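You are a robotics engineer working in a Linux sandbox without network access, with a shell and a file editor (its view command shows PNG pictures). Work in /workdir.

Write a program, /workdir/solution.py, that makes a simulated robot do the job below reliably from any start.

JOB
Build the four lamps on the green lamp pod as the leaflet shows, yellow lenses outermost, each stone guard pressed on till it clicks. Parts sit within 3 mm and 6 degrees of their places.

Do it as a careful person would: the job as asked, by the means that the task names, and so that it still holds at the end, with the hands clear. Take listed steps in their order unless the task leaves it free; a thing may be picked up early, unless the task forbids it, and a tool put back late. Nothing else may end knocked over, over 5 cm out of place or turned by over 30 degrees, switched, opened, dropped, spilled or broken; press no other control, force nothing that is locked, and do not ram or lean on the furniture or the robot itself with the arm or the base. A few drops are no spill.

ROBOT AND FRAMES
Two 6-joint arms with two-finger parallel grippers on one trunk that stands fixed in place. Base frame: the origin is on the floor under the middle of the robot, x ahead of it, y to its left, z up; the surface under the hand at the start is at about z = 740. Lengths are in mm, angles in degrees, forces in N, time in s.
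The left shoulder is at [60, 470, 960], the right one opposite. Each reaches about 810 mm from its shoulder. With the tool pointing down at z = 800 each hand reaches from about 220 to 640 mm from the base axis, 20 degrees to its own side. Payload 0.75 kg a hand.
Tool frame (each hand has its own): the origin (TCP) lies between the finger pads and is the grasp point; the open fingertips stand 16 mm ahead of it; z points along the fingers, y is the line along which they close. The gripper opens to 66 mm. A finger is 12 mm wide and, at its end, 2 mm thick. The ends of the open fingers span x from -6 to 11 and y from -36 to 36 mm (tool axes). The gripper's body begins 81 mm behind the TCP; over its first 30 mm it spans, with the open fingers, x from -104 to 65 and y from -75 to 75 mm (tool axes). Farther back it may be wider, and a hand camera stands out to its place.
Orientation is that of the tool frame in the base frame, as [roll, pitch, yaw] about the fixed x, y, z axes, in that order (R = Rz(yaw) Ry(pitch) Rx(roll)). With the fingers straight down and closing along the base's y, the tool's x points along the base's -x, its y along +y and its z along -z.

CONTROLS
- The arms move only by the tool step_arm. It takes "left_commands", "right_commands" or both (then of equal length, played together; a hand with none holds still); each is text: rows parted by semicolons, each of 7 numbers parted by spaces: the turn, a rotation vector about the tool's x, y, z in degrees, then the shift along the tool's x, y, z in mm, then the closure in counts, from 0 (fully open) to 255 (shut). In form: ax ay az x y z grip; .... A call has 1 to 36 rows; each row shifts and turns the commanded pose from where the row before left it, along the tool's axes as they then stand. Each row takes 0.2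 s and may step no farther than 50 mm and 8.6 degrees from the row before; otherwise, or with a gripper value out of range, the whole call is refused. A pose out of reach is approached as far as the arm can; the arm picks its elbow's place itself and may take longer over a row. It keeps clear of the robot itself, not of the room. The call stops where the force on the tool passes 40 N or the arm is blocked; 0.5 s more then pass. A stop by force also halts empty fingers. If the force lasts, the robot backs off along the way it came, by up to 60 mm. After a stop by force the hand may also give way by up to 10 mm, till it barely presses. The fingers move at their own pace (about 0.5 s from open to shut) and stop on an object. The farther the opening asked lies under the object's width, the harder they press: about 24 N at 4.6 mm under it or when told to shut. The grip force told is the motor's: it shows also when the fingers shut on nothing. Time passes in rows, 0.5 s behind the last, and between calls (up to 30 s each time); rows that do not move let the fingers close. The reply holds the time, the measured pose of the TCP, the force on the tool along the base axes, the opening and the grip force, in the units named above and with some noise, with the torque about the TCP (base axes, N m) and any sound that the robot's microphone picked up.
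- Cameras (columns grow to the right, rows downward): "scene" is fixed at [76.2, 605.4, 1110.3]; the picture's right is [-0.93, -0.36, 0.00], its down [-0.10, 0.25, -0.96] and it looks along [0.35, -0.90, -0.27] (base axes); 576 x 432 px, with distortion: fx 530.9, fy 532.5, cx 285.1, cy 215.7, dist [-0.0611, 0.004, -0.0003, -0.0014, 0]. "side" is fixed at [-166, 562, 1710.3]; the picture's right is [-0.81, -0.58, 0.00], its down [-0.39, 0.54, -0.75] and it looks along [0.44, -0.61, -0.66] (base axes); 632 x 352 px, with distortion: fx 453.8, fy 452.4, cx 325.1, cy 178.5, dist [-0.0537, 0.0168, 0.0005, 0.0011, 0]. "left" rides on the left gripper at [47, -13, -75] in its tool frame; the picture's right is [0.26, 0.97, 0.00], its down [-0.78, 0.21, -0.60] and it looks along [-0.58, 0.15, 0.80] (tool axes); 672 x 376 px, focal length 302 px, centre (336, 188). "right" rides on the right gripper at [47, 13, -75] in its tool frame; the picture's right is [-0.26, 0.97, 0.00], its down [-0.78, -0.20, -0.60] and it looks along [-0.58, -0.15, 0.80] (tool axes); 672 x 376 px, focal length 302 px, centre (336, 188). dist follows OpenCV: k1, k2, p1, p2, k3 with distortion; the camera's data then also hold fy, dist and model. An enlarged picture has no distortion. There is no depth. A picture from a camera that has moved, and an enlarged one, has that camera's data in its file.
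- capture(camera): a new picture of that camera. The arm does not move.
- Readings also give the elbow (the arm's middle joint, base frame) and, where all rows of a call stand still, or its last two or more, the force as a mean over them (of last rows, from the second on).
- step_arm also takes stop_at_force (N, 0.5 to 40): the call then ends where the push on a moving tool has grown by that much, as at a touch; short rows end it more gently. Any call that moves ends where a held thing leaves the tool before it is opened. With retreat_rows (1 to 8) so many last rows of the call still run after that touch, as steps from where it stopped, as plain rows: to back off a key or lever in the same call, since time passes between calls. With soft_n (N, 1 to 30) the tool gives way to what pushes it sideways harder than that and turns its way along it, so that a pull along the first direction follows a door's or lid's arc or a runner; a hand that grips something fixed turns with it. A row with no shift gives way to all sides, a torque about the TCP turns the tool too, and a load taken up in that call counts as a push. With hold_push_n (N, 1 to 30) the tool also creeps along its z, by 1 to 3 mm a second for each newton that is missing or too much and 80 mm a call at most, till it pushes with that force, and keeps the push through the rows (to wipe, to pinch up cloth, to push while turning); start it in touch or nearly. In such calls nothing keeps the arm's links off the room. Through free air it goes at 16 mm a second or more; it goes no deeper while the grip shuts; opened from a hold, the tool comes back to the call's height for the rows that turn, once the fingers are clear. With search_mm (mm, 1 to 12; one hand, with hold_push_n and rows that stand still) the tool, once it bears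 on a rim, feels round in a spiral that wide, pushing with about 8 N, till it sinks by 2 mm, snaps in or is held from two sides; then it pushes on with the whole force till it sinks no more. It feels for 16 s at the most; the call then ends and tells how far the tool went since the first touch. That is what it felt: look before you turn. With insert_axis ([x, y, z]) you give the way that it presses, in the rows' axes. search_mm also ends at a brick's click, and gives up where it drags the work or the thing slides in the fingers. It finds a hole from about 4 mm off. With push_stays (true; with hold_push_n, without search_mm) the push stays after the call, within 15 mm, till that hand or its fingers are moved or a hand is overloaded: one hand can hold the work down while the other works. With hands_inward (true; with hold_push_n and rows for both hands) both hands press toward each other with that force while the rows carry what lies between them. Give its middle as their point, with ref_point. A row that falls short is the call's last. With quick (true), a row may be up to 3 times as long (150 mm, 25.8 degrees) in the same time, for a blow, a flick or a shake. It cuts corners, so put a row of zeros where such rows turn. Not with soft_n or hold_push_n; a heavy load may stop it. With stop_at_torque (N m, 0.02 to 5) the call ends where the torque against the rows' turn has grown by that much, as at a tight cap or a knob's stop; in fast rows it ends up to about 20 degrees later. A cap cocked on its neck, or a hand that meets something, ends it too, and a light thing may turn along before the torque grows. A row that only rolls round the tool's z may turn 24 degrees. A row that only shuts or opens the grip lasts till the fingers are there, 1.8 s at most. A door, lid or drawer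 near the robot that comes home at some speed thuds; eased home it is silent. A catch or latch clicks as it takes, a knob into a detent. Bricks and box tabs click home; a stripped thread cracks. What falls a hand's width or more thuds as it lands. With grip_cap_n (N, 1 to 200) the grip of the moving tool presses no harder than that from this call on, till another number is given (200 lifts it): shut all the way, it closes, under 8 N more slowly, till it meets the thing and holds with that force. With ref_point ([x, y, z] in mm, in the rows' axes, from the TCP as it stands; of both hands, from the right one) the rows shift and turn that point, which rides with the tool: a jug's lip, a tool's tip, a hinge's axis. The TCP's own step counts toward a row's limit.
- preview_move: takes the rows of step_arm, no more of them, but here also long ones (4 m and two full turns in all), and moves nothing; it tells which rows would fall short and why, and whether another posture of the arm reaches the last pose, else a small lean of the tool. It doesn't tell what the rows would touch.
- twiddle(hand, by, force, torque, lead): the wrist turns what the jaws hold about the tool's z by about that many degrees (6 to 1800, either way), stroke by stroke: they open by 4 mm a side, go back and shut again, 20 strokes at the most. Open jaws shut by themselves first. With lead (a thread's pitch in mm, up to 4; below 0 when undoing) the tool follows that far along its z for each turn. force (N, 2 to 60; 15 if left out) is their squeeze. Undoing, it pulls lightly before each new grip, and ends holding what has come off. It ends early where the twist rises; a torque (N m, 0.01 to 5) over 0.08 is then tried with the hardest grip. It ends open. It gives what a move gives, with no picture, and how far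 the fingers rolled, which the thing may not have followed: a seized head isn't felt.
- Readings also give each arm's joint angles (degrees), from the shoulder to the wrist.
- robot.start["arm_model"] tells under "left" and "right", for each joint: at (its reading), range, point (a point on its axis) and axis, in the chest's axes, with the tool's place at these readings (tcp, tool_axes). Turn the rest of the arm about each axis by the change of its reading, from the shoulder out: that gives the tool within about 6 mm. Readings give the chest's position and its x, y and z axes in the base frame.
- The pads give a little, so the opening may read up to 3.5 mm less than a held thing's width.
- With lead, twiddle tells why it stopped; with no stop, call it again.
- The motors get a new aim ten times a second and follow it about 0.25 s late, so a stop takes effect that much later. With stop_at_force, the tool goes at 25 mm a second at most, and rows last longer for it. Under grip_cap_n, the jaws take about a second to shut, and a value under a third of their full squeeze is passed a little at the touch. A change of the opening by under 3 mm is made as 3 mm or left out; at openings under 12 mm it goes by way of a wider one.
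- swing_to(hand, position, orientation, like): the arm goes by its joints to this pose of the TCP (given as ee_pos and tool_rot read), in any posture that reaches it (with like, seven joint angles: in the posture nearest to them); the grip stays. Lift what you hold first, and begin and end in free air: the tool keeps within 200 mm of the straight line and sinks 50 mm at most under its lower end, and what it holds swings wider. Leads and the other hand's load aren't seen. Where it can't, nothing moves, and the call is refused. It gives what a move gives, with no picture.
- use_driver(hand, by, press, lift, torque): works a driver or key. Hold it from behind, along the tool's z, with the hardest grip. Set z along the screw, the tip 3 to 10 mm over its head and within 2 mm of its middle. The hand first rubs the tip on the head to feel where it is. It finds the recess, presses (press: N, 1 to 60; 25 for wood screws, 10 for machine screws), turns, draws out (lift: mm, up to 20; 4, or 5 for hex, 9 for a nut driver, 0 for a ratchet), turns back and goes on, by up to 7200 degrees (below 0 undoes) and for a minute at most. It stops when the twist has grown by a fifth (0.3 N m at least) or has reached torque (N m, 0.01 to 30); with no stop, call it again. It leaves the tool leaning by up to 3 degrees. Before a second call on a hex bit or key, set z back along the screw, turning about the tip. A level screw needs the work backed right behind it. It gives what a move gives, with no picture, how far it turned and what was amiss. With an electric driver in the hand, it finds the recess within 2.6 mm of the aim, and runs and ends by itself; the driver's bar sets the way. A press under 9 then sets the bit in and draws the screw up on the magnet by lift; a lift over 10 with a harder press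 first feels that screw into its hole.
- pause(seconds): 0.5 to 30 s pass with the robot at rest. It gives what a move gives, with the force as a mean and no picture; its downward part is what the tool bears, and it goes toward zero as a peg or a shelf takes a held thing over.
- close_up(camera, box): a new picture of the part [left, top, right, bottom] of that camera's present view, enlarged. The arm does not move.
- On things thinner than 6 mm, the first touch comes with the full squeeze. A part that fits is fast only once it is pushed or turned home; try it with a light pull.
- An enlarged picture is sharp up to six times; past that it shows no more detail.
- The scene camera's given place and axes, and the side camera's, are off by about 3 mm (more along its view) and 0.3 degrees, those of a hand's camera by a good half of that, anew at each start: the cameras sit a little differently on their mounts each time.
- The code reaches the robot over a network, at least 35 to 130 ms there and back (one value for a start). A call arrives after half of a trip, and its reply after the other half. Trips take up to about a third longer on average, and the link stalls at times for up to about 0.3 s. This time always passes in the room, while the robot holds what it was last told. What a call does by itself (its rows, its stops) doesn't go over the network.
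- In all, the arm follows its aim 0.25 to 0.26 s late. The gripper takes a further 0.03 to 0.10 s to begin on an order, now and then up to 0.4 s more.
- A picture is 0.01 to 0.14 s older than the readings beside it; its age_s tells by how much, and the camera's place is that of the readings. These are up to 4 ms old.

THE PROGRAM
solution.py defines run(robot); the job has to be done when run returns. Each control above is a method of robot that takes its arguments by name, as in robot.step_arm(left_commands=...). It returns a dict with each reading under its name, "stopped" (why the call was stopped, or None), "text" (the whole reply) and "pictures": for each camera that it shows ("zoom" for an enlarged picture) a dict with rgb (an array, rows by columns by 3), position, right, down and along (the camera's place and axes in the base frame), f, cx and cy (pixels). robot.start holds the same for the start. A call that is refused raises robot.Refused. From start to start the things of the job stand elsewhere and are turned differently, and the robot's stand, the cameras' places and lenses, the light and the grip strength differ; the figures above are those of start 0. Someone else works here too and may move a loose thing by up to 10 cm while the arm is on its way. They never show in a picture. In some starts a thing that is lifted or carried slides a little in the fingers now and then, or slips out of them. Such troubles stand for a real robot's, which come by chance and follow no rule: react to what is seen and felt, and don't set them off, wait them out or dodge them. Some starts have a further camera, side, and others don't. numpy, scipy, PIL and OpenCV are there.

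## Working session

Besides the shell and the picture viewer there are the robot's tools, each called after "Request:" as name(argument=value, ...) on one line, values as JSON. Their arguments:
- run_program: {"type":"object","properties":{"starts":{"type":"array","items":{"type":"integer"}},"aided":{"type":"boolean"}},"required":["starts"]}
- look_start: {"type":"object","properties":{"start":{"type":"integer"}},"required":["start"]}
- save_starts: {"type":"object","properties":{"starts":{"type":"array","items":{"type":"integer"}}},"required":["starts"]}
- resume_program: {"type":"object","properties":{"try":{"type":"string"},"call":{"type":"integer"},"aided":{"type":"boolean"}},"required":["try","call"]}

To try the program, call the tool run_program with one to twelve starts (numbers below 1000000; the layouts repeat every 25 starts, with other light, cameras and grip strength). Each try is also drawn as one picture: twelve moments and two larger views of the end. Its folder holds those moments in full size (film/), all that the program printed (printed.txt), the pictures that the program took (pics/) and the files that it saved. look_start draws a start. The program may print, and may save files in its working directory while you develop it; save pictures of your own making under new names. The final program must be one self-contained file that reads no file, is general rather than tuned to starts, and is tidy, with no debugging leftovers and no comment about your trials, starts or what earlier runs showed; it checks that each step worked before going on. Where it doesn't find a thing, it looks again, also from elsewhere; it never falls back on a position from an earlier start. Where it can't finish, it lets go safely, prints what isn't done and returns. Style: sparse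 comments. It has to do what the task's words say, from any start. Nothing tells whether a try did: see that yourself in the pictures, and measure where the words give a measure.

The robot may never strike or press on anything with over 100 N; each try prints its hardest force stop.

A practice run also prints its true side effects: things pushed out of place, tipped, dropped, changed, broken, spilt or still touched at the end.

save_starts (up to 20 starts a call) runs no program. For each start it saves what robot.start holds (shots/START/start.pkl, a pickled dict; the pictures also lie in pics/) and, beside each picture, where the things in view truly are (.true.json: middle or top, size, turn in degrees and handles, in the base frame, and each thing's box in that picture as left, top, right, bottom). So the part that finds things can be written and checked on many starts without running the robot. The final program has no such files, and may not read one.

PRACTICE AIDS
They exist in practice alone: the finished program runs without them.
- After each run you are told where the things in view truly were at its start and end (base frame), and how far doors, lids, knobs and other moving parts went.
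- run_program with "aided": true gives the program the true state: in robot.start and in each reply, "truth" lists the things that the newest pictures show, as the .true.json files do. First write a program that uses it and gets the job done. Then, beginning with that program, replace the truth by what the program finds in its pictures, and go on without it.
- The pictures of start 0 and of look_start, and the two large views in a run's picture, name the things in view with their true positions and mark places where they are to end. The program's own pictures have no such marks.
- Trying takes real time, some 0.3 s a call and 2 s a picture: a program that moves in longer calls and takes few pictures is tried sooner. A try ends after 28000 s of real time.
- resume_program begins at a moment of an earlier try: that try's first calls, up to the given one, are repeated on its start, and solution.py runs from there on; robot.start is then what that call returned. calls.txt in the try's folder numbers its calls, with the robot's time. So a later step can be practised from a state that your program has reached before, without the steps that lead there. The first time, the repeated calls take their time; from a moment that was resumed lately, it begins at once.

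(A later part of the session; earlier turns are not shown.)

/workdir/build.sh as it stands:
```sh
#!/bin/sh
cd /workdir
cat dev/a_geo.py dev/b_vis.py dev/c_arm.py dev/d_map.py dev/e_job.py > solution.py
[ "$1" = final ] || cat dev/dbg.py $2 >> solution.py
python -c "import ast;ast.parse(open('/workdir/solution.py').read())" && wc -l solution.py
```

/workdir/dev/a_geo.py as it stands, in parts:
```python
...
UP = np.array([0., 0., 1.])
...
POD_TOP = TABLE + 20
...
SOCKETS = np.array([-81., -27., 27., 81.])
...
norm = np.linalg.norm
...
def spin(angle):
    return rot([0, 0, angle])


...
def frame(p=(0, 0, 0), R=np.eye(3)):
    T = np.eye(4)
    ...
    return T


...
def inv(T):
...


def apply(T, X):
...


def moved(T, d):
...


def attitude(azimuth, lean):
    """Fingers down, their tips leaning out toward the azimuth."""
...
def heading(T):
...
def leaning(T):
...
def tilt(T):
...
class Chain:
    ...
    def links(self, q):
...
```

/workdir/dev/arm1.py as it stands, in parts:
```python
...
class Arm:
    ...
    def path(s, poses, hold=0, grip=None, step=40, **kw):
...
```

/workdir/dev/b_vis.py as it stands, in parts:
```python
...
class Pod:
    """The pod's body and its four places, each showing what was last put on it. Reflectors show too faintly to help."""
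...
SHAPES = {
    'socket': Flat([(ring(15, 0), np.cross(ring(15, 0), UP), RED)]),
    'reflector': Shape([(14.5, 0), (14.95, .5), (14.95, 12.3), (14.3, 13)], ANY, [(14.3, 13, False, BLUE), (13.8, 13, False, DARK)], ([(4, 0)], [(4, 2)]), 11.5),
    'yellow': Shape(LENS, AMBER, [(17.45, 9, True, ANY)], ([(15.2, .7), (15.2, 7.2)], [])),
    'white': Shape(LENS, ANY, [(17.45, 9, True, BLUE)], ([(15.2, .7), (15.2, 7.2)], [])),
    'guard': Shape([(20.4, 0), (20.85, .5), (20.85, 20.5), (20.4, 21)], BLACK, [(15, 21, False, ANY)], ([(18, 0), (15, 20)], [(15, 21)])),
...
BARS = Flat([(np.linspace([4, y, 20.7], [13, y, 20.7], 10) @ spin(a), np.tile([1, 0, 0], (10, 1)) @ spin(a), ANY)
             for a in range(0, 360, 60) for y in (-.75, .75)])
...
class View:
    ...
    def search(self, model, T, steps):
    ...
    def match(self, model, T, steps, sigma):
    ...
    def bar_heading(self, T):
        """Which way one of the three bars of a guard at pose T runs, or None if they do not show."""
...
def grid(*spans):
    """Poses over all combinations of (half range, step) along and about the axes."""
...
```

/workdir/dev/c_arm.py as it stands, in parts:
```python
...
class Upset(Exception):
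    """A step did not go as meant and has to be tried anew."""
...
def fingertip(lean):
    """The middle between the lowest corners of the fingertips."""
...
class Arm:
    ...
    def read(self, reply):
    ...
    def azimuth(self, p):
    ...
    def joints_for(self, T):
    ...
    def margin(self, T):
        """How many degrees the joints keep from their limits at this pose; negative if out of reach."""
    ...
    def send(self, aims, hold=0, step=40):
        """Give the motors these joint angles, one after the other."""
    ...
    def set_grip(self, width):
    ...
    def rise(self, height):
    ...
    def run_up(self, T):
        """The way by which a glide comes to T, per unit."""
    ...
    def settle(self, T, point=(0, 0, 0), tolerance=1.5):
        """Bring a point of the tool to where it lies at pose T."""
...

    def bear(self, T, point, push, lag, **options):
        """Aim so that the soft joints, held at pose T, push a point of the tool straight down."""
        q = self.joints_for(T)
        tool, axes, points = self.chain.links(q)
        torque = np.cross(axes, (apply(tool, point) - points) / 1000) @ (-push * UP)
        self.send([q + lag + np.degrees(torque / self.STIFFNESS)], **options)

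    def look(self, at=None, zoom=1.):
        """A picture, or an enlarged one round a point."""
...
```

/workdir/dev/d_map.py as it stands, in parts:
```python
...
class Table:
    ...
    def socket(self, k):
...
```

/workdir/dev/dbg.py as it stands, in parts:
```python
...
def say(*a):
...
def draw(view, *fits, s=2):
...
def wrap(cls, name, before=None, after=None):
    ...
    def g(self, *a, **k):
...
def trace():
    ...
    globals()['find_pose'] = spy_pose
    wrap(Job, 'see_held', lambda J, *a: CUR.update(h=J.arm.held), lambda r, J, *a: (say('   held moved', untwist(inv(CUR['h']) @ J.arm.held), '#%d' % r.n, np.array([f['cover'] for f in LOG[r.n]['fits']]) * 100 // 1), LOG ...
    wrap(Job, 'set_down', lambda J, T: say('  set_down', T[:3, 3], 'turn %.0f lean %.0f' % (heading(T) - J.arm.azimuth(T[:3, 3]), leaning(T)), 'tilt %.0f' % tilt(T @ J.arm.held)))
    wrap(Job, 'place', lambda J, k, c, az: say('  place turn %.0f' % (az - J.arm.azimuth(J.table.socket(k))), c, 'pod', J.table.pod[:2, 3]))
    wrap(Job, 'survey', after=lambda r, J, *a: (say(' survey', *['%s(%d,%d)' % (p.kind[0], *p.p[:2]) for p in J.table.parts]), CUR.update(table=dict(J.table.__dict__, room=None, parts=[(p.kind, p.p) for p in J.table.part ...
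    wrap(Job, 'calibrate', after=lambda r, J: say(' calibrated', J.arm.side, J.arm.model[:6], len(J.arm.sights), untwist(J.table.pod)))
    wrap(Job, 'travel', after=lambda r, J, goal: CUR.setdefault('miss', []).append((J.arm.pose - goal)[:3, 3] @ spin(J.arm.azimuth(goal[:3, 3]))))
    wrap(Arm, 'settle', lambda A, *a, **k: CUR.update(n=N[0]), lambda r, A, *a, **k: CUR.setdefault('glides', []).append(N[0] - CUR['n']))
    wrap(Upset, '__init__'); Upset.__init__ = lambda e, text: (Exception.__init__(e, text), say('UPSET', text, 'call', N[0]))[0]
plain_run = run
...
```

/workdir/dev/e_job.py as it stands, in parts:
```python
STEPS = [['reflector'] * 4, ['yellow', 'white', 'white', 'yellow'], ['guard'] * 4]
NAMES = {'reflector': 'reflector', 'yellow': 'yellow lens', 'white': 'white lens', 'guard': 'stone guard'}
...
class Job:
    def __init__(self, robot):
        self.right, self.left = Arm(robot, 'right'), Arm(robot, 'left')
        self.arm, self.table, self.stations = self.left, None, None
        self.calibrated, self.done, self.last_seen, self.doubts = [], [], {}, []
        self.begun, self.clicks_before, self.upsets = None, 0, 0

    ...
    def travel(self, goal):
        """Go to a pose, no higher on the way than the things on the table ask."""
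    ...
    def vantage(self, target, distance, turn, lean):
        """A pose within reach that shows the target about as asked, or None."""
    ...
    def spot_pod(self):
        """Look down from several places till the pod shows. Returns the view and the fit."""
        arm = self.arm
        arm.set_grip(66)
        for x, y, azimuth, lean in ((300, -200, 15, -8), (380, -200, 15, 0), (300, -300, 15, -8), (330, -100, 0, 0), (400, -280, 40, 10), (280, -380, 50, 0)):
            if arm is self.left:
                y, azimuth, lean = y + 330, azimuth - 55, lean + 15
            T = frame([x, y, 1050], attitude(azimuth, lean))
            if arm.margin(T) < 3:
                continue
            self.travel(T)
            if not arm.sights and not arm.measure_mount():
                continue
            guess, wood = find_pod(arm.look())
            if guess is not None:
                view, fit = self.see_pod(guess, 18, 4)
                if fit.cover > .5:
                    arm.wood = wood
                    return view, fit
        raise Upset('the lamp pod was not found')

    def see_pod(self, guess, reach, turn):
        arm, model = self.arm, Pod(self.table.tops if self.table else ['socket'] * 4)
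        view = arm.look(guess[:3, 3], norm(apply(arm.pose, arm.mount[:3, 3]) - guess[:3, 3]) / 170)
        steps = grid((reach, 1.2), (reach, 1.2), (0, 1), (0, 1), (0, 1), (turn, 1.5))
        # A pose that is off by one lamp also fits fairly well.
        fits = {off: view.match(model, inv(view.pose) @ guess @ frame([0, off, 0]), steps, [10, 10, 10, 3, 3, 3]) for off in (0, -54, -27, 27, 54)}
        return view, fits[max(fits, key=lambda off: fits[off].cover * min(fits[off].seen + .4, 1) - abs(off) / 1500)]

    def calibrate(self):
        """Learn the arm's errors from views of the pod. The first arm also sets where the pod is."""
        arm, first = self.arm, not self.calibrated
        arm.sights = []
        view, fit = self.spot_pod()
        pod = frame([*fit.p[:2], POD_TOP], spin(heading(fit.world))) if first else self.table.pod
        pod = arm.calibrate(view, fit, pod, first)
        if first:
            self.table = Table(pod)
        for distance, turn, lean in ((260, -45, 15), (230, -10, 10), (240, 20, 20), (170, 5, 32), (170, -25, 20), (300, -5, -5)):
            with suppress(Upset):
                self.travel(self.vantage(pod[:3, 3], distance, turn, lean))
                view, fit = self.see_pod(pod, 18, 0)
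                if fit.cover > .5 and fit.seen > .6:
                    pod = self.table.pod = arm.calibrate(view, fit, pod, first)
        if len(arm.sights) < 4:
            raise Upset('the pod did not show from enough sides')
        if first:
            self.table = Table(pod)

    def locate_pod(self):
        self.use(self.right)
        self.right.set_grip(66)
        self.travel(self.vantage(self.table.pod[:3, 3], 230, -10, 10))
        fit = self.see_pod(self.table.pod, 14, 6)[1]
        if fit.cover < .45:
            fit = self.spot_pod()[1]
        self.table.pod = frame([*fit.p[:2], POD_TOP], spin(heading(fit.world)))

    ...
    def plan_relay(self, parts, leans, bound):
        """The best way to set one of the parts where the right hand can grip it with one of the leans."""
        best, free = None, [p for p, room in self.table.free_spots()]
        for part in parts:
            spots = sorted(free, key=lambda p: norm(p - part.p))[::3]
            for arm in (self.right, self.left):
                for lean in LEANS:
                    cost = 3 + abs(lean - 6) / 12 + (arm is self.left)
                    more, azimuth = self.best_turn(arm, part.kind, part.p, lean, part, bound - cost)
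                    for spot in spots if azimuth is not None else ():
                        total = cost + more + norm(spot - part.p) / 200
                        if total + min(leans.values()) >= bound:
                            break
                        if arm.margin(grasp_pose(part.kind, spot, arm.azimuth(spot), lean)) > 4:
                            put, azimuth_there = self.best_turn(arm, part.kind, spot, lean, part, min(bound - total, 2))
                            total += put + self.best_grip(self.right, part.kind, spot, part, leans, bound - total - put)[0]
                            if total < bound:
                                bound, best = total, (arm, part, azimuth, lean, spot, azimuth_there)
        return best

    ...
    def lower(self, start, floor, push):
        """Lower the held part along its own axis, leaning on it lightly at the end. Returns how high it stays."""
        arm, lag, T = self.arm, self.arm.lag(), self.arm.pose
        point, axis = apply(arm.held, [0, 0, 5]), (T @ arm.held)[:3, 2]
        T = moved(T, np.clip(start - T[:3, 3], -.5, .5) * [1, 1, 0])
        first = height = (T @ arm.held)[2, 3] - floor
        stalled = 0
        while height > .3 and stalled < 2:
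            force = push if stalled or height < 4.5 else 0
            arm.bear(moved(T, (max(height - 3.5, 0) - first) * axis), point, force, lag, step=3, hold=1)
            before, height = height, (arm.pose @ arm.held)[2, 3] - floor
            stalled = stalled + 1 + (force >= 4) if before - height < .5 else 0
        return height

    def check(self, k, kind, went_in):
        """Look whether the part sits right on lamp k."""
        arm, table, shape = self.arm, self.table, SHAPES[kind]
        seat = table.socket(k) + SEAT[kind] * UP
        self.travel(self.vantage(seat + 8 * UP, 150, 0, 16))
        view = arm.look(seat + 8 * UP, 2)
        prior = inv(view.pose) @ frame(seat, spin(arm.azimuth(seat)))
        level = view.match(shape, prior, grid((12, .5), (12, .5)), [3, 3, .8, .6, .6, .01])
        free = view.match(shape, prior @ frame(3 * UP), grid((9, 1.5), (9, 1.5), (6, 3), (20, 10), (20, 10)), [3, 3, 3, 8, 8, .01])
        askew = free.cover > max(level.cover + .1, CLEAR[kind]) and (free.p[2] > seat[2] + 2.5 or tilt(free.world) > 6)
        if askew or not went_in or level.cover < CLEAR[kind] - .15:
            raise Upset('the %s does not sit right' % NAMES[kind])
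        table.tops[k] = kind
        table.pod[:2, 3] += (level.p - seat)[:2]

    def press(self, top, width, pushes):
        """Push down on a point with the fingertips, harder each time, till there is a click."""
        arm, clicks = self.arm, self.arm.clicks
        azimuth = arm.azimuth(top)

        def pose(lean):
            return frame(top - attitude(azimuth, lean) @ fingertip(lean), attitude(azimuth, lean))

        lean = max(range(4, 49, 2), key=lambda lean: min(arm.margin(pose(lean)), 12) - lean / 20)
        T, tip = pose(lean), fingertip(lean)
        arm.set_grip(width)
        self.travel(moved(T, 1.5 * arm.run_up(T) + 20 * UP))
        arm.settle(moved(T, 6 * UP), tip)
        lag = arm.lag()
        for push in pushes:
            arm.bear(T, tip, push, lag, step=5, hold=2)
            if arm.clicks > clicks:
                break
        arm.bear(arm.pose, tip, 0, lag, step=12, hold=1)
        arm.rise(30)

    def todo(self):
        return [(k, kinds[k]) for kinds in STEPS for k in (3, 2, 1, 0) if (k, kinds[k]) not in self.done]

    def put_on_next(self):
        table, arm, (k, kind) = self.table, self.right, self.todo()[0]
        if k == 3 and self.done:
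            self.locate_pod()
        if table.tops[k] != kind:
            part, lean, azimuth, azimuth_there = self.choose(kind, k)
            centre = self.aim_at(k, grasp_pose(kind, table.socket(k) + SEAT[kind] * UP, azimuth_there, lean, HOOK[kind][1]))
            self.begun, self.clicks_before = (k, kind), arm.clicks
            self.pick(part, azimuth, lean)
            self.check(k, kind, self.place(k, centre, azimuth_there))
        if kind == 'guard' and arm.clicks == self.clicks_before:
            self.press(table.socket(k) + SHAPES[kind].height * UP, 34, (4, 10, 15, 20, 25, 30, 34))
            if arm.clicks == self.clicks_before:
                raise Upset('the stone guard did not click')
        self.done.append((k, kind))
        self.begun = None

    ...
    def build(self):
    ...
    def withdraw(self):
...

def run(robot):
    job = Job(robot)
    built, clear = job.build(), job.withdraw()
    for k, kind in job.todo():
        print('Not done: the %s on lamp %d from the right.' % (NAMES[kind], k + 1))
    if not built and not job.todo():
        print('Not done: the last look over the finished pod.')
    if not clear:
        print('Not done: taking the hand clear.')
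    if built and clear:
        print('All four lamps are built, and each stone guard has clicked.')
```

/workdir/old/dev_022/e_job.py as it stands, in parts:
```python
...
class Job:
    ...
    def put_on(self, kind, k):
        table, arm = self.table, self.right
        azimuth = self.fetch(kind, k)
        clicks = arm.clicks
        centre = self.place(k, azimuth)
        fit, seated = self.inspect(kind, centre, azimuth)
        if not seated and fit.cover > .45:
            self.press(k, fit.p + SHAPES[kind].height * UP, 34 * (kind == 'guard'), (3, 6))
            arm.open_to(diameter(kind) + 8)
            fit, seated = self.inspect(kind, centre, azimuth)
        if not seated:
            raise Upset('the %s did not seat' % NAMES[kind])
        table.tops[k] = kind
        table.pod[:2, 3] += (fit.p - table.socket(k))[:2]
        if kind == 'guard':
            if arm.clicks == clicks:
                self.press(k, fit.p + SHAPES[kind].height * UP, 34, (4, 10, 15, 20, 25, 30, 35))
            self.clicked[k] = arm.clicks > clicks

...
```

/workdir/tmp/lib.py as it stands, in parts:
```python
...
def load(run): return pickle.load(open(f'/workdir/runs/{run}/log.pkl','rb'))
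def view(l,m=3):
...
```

View /workdir/tmp/a.png

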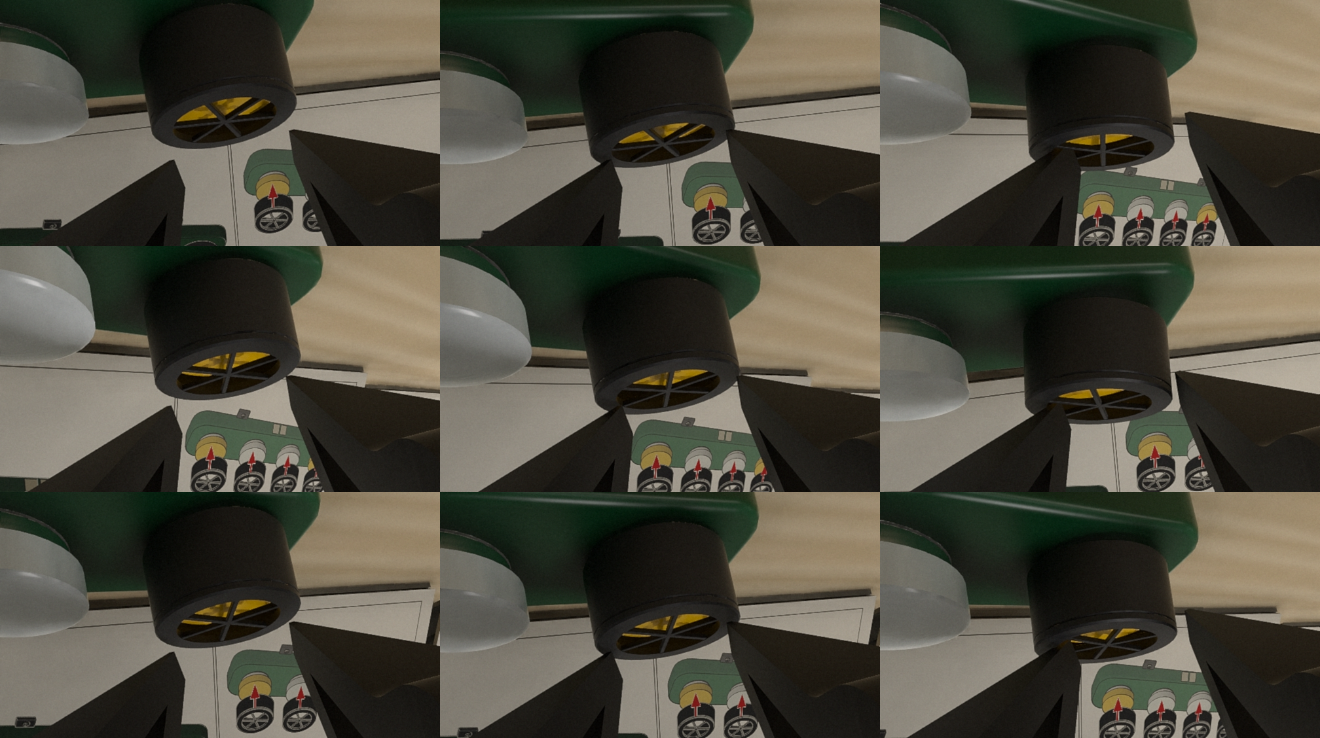

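```bash
cd /workdir && cat > tmp/g6.py <<'E'
import sys; sys.path.insert(0,'/workdir/tmp')
from lib import *
import re
for run in sys.argv[1:]:
    L=load(run); T=open(f'/workdir/runs/{run}/log.txt').read().split('\n'); tops=['yellow','white','white','yellow']; out={}
    for l in T:
        if l.startswith('PUT guard'):
            k=int(l.split()[2]); tops=tops[:]; tops[k]='guard'; x,y,a=[float(x) for x in re.search(r'pod \[(.*)\]',l).group(1).split()]
        m=re.match(r'   #(\d+) (check|put_on_next) guard',l)
        if m and int(m.group(1)) not in out:
            i=int(m.group(1)); e=L[i]; v=view(e); g=e['fits'][0]['world'][:3,3]
            at=frame([0,SOCKETS[k],0]); pod=frame([g[0]+1,g[1]-1,760],spin(a))@inv(at)
            t0=time.time()
            f=v.match(Pod(tops),inv(v.pose)@pod,at@grid((5,.7),(5,.7),(0,1),(0,1),(0,1),(6,1.5))@inv(at),[5,5,.7,.5,.5,4])
            out[i]=(k,m.group(2),heading(f.world),f.cover,f.seen,time.time()-t0)
    for k in (3,2,1,0):
        print(run,k,'check',['%.1f'%o[2] for o in out.values() if o[0]==k and o[1]=='check'],np.array([o[2] for o in out.values() if o[0]==k and o[1]!='check'][:16]),'cov %.2f'%min(o[3] for o in out.values() if o[0]==k))
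E
python tmp/g6.py 033_start51 033_start62
```

```text
033_start51 3 check ['-1.2'] [-1.3 -1.  -0.7 -0.5 -0.6 -0.5 -0.7 -0.5 -0.6 -1.2 -1.1 -0.9 -0.9 -1.7 -1.8 -1.4] cov 0.47
033_start51 2 check ['0.2'] [-0.9 -0.8 -1.1  0.3 -1.  -1.1 -1.8 -0.1 -1.4 -1.6  1.6  0.  -1.4  1.4 -1.3 -0.3] cov 0.33
033_start51 1 check ['1.0'] [1.1 0.3 0.7 0.8 0.6 0.1 0.7 1.2 1.  0.7 0.1 1.2 0.5 0.1 0.2 1.2] cov 0.37
033_start51 0 check ['1.8'] [1.7 2.1 1.6 1.6 1.9 1.9 1.6 1.5 1.5 1.9 2.2 1.8 2.3 2.4 2.1 2. ] cov 0.47
033_start62 3 check ['0.1'] [-1.9 -2.6 -0.3 -1.9 -1.4 -1.8 -3.4 -1.6 -2.  -1.6 -1.9 -1.6 -1.4 -1.6 -4.1 -2.6] cov 0.27
033_start62 2 check ['1.0'] [-1.5 -2.2 -1.3  2.5 -1.9 -1.6 -1.9 -1.5 -1.6 -1.6 -2.1  2.2 -1.6 -2.1 -2.3  2.7] cov 0.27
033_start62 1 check ['0.4'] [-2.1 -2.1 -0.5  1.4 -0.6 -0.7 -1.6 -2.4 -2.1 -2.2 -1.9  2.  -1.9 -2.  -2.4  2.1] cov 0.26
033_start62 0 check ['2.0'] [ 2.5  3.7 -3.   2.1 -5.6  3.4  3.7  2.9  3.4  3.7  3.   3.1  3.3  3.3  4.1  3.3] cov 0.32
```

```bash
cd /workdir && python - <<'E'
import sys; sys.path.insert(0,'/workdir/tmp')
from lib import *
tr={45:2.2,70:.7,62:1.06,52:.6,51:-1.8,53:1.2,54:1.06,55:4.5}
ims=[]
for s,t in tr.items():
    L=load(f'032_start{s}'); e=[e for e in L if e['tag']=='see_pod'][-1]
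    f=max(e['fits'],key=lambda f:f['cover']); print(s,'err %.1f'%(heading(f['world'])-t),'tilt %.1f'%tilt(f['world']),np.array([100*f['cover'] for f in e['fits']]).round(),'%.2f'%f['seen'])
    if s in(55,62):
        class F: edges=f['edges']
        ims.append(draw(view(e),F,s=2)[100:650])
cv2.imwrite('/workdir/tmp/a.png',np.vstack(ims))
E
```

```text
45 err 0.8 tilt 0.4 [51. 36. 11. 14. 42.] 0.88
70 err 1.1 tilt 0.4 [53. 39. 12. 18. 45.] 0.87
62 err 0.5 tilt 0.4 [58. 39. 11. 15. 46.] 0.97
52 err 0.5 tilt 0.4 [52. 40. 15. 17. 51.] 0.87
51 err -0.4 tilt 0.5 [53. 42. 14. 18. 50.] 0.86
53 err 0.5 tilt 0.3 [61. 45. 16. 18. 51.] 0.89
54 err 0.4 tilt 0.4 [57. 43. 16. 17. 48.] 0.88
55 err 0.5 tilt 0.4 [53. 37. 14. 15. 43.] 0.89
```

View /workdir/tmp/a.png

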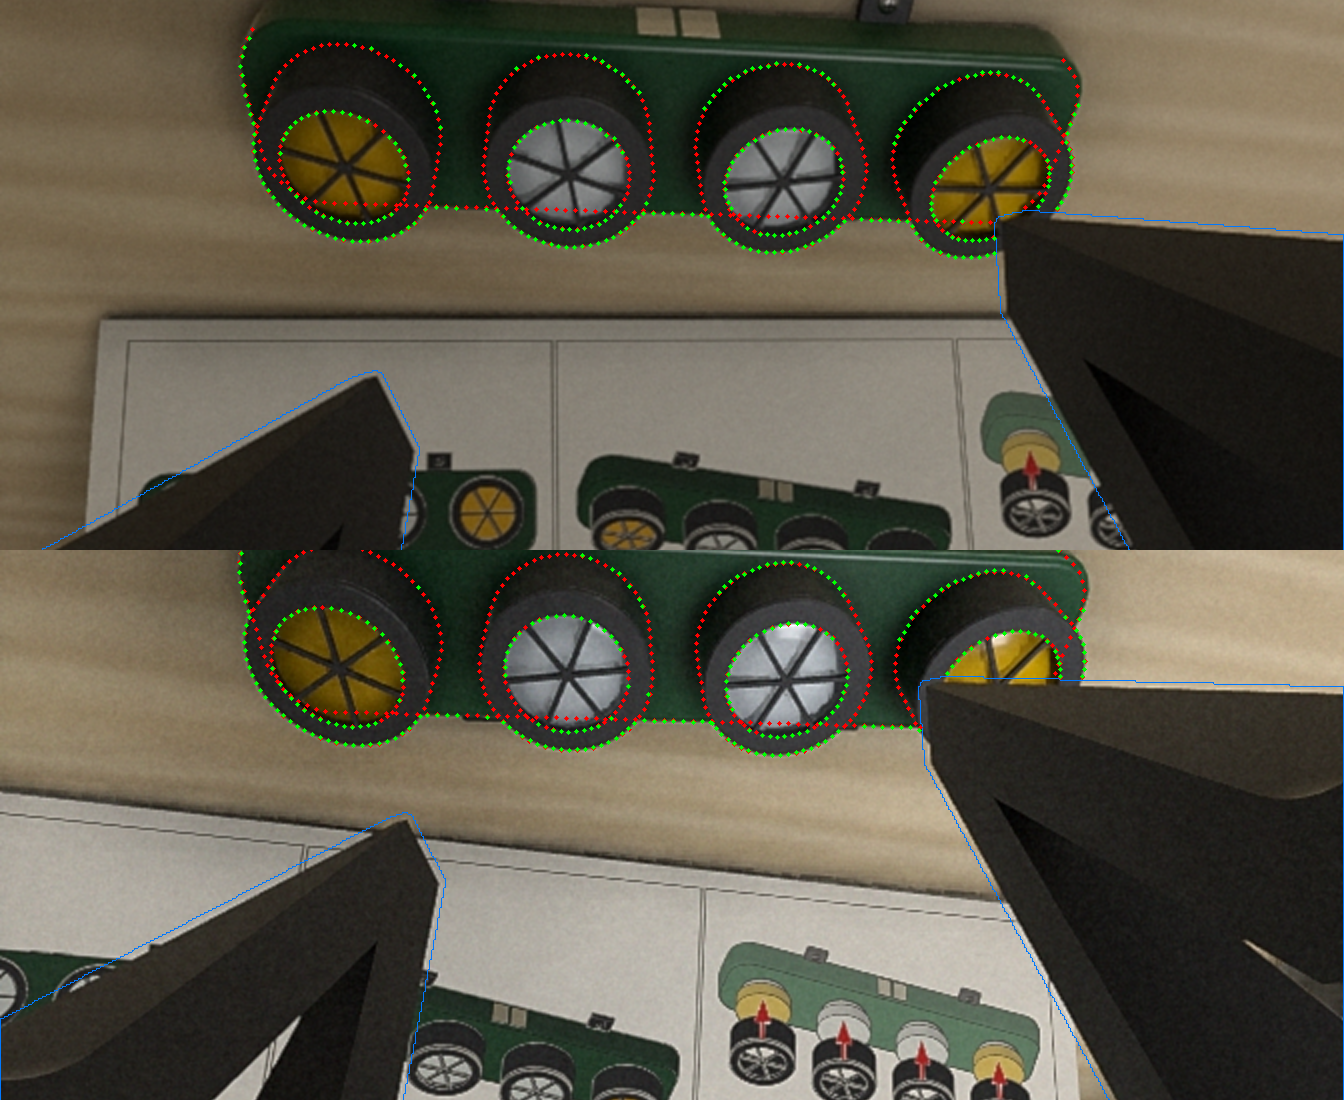

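```bash
cd /workdir && python - <<'E'
import sys; sys.path.insert(0,'/workdir/tmp')
from lib import *
R=[]
for d in sorted(glob.glob('runs/03[23]_start*')):
    for i,e in enumerate(load(d.split('/')[1])):
        if e['tag']!='see_pod' or len(e['fits'])!=5: continue
        F=e['fits']; a=np.array([f['cover']*min(f['seen']+.4,1) for f in F]); b=np.array([f['cover']*f['seen'] for f in F])
        def gap(s):
            j=s.argmax(); return j,s[j]-max([x for x,f in zip(s,F) if norm((f['world']-F[j]['world'])[:3,3])>12])
        R.append((d[-10:],i,*gap(a),*gap(b),F[b.argmax()]['cover']))
print(len(R),'disagree',[r for r in R if r[2]!=r[4]])
print('share',sorted(round(r[3],2) for r in R)[:12]); print('count',sorted(round(r[5],2) for r in R)[:12]); print('nonzero',[(r[0],r[1],int(r[4])) for r in R if r[4]]); print('cover',sorted(round(r[6],2) for r in R)[:20])
E
```

```text
135 disagree [('32_start45', 7, np.int64(0), np.float64(0.3152122494709324), np.int64(3), np.float64(0.29934210526315785), np.float64(0.9725085910652921))]
share [np.float64(0.01), np.float64(0.03), np.float64(0.06), np.float64(0.07), np.float64(0.07), np.float64(0.07), np.float64(0.08), np.float64(0.08), np.float64(0.09), np.float64(0.09), np.float64(0.09), np.float64(0.09)]
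count [np.float64(0.09), np.float64(0.09), np.float64(0.09), np.float64(0.09), np.float64(0.1), np.float64(0.1), np.float64(0.11), np.float64(0.12), np.float64(0.13), np.float64(0.14), np.float64(0.14), np.float64(0.15)]
nonzero [('32_start45', 3, 1), ('32_start45', 7, 3), ('32_start52', 2, 3), ('32_start53', 5, 3), ('32_start53', 29, 3), ('32_start53', 32, 2), ('32_start53', 34, 3), ('32_start55', 29, 3), ('32_start55', 30, 2), ('32_start62', 2, 3), ('32_start70', 3, 1), ('33_start62', 7, 2)]
cover [np.float64(0.51), np.float64(0.52), np.float64(0.53), np.float64(0.53), np.float64(0.53), np.float64(0.53), np.float64(0.57), np.float64(0.58), np.float64(0.61), np.float64(0.64), np.float64(0.68), np.float64(0.69), np.float64(0.69), np.float64(0.69), np.float64(0.7), np.float64(0.7), np.float64(0.71), np.float64(0.72), np.float64(0.75), np.float64(0.77)]
```

```bash
cd /workdir && python - <<'E'
def sub(p,*pairs):
    s=open(p).read()
    for a,b in pairs:
        assert s.count(a)==1,(a,s.count(a))
        s=s.replace(a,b)
    open(p,'w').write(s)
sub('dev/c_arm.py',('''    def bear(self, T, point, push, lag, **options):
        """Aim so that the soft joints, held at pose T, push a point of the tool straight down."""
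        q = self.joints_for(T)
        tool, axes, points = self.chain.links(q)
        torque = np.cross(axes, (apply(tool, point) - points) / 1000) @ (-push * UP)
        self.send([q + lag + np.degrees(torque / self.STIFFNESS)], **options)
''','''    def bear(self, poses, point, push, lag, **options):
        """Aim so that the soft joints, held at each pose in turn, push a point of the tool straight down."""
        aims = []
        for q in map(self.joints_for, poses):
            tool, axes, points = self.chain.links(q)
            torque = np.cross(axes, (apply(tool, point) - points) / 1000) @ (-push * UP)
            aims.append(q + lag + np.degrees(torque / self.STIFFNESS))
        self.send(aims, **options)
'''))
s=open('dev/e_job.py').read()
old_press=s[s.index('    def press(self, top'):s.index('    def todo(self)')]
sub('dev/e_job.py',
('''                view, fit = self.see_pod(guess, 18, 4)
                if fit.cover > .5:
''','''                view, fit = self.see_pod(guess, 18, 4)
                if fit:
'''),
('''    def see_pod(self, guess, reach, turn):
''','''    def see_pod(self, guess, reach, turn):
        """A view of the pod and its fit, which is None if the pod does not show well."""
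'''),
('''        fits = {off: view.match(model, inv(view.pose) @ guess @ frame([0, off, 0]), steps, [10, 10, 10, 3, 3, 3]) for off in (0, -54, -27, 27, 54)}
        return view, fits[max(fits, key=lambda off: fits[off].cover * min(fits[off].seen + .4, 1) - abs(off) / 1500)]
''','''        starts = [inv(view.pose) @ guess @ frame([0, off, 0]) for off in (0, -27, 27, -54, 54)]
        fit = max((view.match(model, T, steps, [10, 10, 10, 3, 3, 3]) for T in starts), key=lambda fit: fit.cover * fit.seen)
        return view, fit if fit.cover > .5 - .035 * model.tops.count('guard') and fit.seen > .6 else None
'''),
('''                if fit.cover > .5 and fit.seen > .6:
''','''                if fit:
'''),
('''        fit = self.see_pod(self.table.pod, 14, 6)[1]
        if fit.cover < .45:
            fit = self.spot_pod()[1]
''','''        fit = self.see_pod(self.table.pod, 14, 6)[1] or self.spot_pod()[1]
'''),
('arm.bear(moved(T, (max(height - 3.5, 0) - first) * axis), point,','arm.bear([moved(T, (max(height - 3.5, 0) - first) * axis)], point,'),
('''        self.travel(self.vantage(seat + 8 * UP, 150, 0, 16))
        view = arm.look(seat + 8 * UP, 2)
        prior''','''        self.go_over(k)
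        view = arm.look(seat + 8 * UP, 2)
        prior'''),
('''    def check(self, k, kind, went_in):
''','''    def go_over(self, k):
        self.travel(self.vantage(self.table.socket(k) + 10 * UP, 150, 0, 16))

    def check(self, k, kind, went_in):
'''),
(old_press,'''    def press(self, top, width, pushes, turn=0, ready=lambda: True):
        """Rest the fingertips on a point and turn about it. Then, if ready, push harder and harder till there is a click."""
        arm, clicks = self.arm, self.arm.clicks

        def pose(lean, share):
            R = attitude(arm.azimuth(top) + share * turn, lean)
            return frame(top - R @ fingertip(lean), R)

        lean = max(range(4, 49, 2), key=lambda lean: min(arm.margin(pose(lean, -.5)), arm.margin(pose(lean, .5)), 12) - lean / 20)
        way, tip = [pose(lean, share) for share in np.linspace(-.5, .5, 1 + int(np.ceil(abs(turn))))], fingertip(lean)
        arm.set_grip(width)
        self.travel(moved(way[0], 1.5 * arm.run_up(way[0]) + 20 * UP))
        arm.settle(moved(way[0], 6 * UP), tip)
        lag = arm.lag()
        arm.bear(way[:1] * 3 + way, tip, pushes[0], lag, step=5, hold=2)
        for push in pushes[1:] if ready() else ():
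            if arm.clicks == clicks:
                arm.bear(way[-1:], tip, push, lag, step=5, hold=2)
        arm.bear([arm.pose], tip, 0, lag, step=12, hold=1)
        arm.rise(30)

    def see_bars(self, k):
        """The top of the guard on lamp k, and the turn, if it shows, that would set one of its bars along the pod."""
        seat = self.table.socket(k) + UP
        view = self.arm.look(seat + 12 * UP, 1.8)
        fit = view.match(SHAPES['guard'], inv(view.pose) @ frame(seat), grid((8, .5), (8, .5)), [3, 3, 1, 1, 1, .01])
        bar = view.bar_heading(fit.local)
        if bar is None:
            return seat + 20 * UP, None
        return np.r_[fit.p[:2], POD_TOP + 21], (heading(self.table.pod) - bar) % 60 - 30

    def press_home(self, k):
        """Turn the guard on lamp k the way the leaflet shows it, and press it on till it clicks."""

        def lined_up():
            left = self.see_bars(k)[1]
            return abs(turn) < 2.5 if left is None else abs(left) < 3

        self.locate_pod()
        for tries_left in range(8, -1, -1):
            self.go_over(k)
            top, turn = self.see_bars(k)
            if turn is None:
                raise Upset('the bars of the stone guard do not show')
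            if self.right.clicks > self.clicks_before:
                return abs(turn)
            turn *= abs(turn) > 1.5 and tries_left > 1
            self.press(top, 34, (5, 10, 15, 20, 25, 30, 34), turn, lined_up if tries_left > 1 else lambda: True)
        raise Upset('the stone guard did not click')

'''),
('''        if kind == 'guard' and arm.clicks == self.clicks_before:
            self.press(table.socket(k) + SHAPES[kind].height * UP, 34, (4, 10, 15, 20, 25, 30, 34))
            if arm.clicks == self.clicks_before:
                raise Upset('the stone guard did not click')
''','''        if kind == 'guard' and self.press_home(k) > 6:
            self.flaws.append('lining up the bars of the stone guard on lamp %d from the right' % (k + 1))
'''),
('''        self.calibrated, self.done, self.last_seen, self.doubts = [], [], {}, []
''','''        self.calibrated, self.done, self.last_seen, self.doubts, self.flaws = [], [], {}, [], []
'''),
(s[s.index('def run(robot)'):],'''def run(robot):
    job = Job(robot)
    built, clear = job.build(), job.withdraw()
    undone = job.flaws + ['the %s on lamp %d from the right' % (NAMES[kind], k + 1) for k, kind in job.todo()]
    if not built and not job.todo():
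        undone.append('the last look over the finished pod')
    if not clear:
        undone.append('taking the hand clear')
    print('Not done: %s.' % '; '.join(undone) if undone else 'All four lamps are built, and each stone guard has clicked.')
'''),
("best, free = None, [p for p, room in","best, free = None, [p for p, _ in"),
)
sub('dev/dbg.py',("    wrap(Upset, '__init__')","    wrap(Job, 'see_bars', after=lambda r, J, k: say('   BARS', k, r[0], 'none' if r[1] is None else '%.1f' % r[1], 'lean %.0f' % leaning(J.arm.pose), 'podyaw %.1f' % heading(J.table.pod), J.arm.clicks))\n    wrap(Upset, '__init__')"))
E
./build.sh
```

```text
1629 solution.py
```

```bash
cd /workdir && python - <<'E'
def sub(p,*pairs):
    s=open(p).read()
    for a,b in pairs:
        assert s.count(a)==1,(a,s.count(a))
        s=s.replace(a,b)
    open(p,'w').write(s)
s=open('dev/e_job.py').read()
sub('dev/e_job.py',
(s[s.index('    def press_home'):s.index('    def todo(self)')],'''    def press_home(self, k):
        """Turn the guard on lamp k the way the leaflet shows it, and press it on till it clicks."""

        def lined_up():
            left = self.see_bars(k)[1]
            return tries > 5 or (abs(turn) < 2.5 if left is None else abs(left) < 3)

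        self.locate_pod()
        pressed = False
        for tries in range(8):
            self.go_over(k)
            top, turn = self.see_bars(k)
            if self.right.clicks > self.clicks_before:
                if turn is None or abs(turn) > 6:
                    self.flaws.append('lining up the bars of the stone guard on lamp %d from the right' % (k + 1))
                return
            if pressed or turn is None:
                break
            pressed = self.press(top, 34, (5, 10, 15, 20, 25, 30, 34), turn * (abs(turn) > 1.5), lined_up)
        self.table.tops[k] = STEPS[1][k]
        raise Upset('the stone guard has not clicked')

'''),
('''        for push in pushes[1:] if ready() else ():
            if arm.clicks == clicks:
                arm.bear(way[-1:], tip, push, lag, step=5, hold=2)
        arm.bear([arm.pose], tip, 0, lag, step=12, hold=1)
        arm.rise(30)
''','''        pressing = ready()
        for push in pushes[1:]:
            if pressing and arm.clicks == clicks:
                arm.bear(way[-1:], tip, push, lag, step=5, hold=2)
        arm.bear([arm.pose], tip, 0, lag, step=12, hold=1)
        arm.rise(30)
        return pressing
'''),
('''        if kind == 'guard' and self.press_home(k) > 6:
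            self.flaws.append('lining up the bars of the stone guard on lamp %d from the right' % (k + 1))
''','''        if kind == 'guard':
            self.press_home(k)
'''))
E
./build.sh
```

```text
1634 solution.py
```

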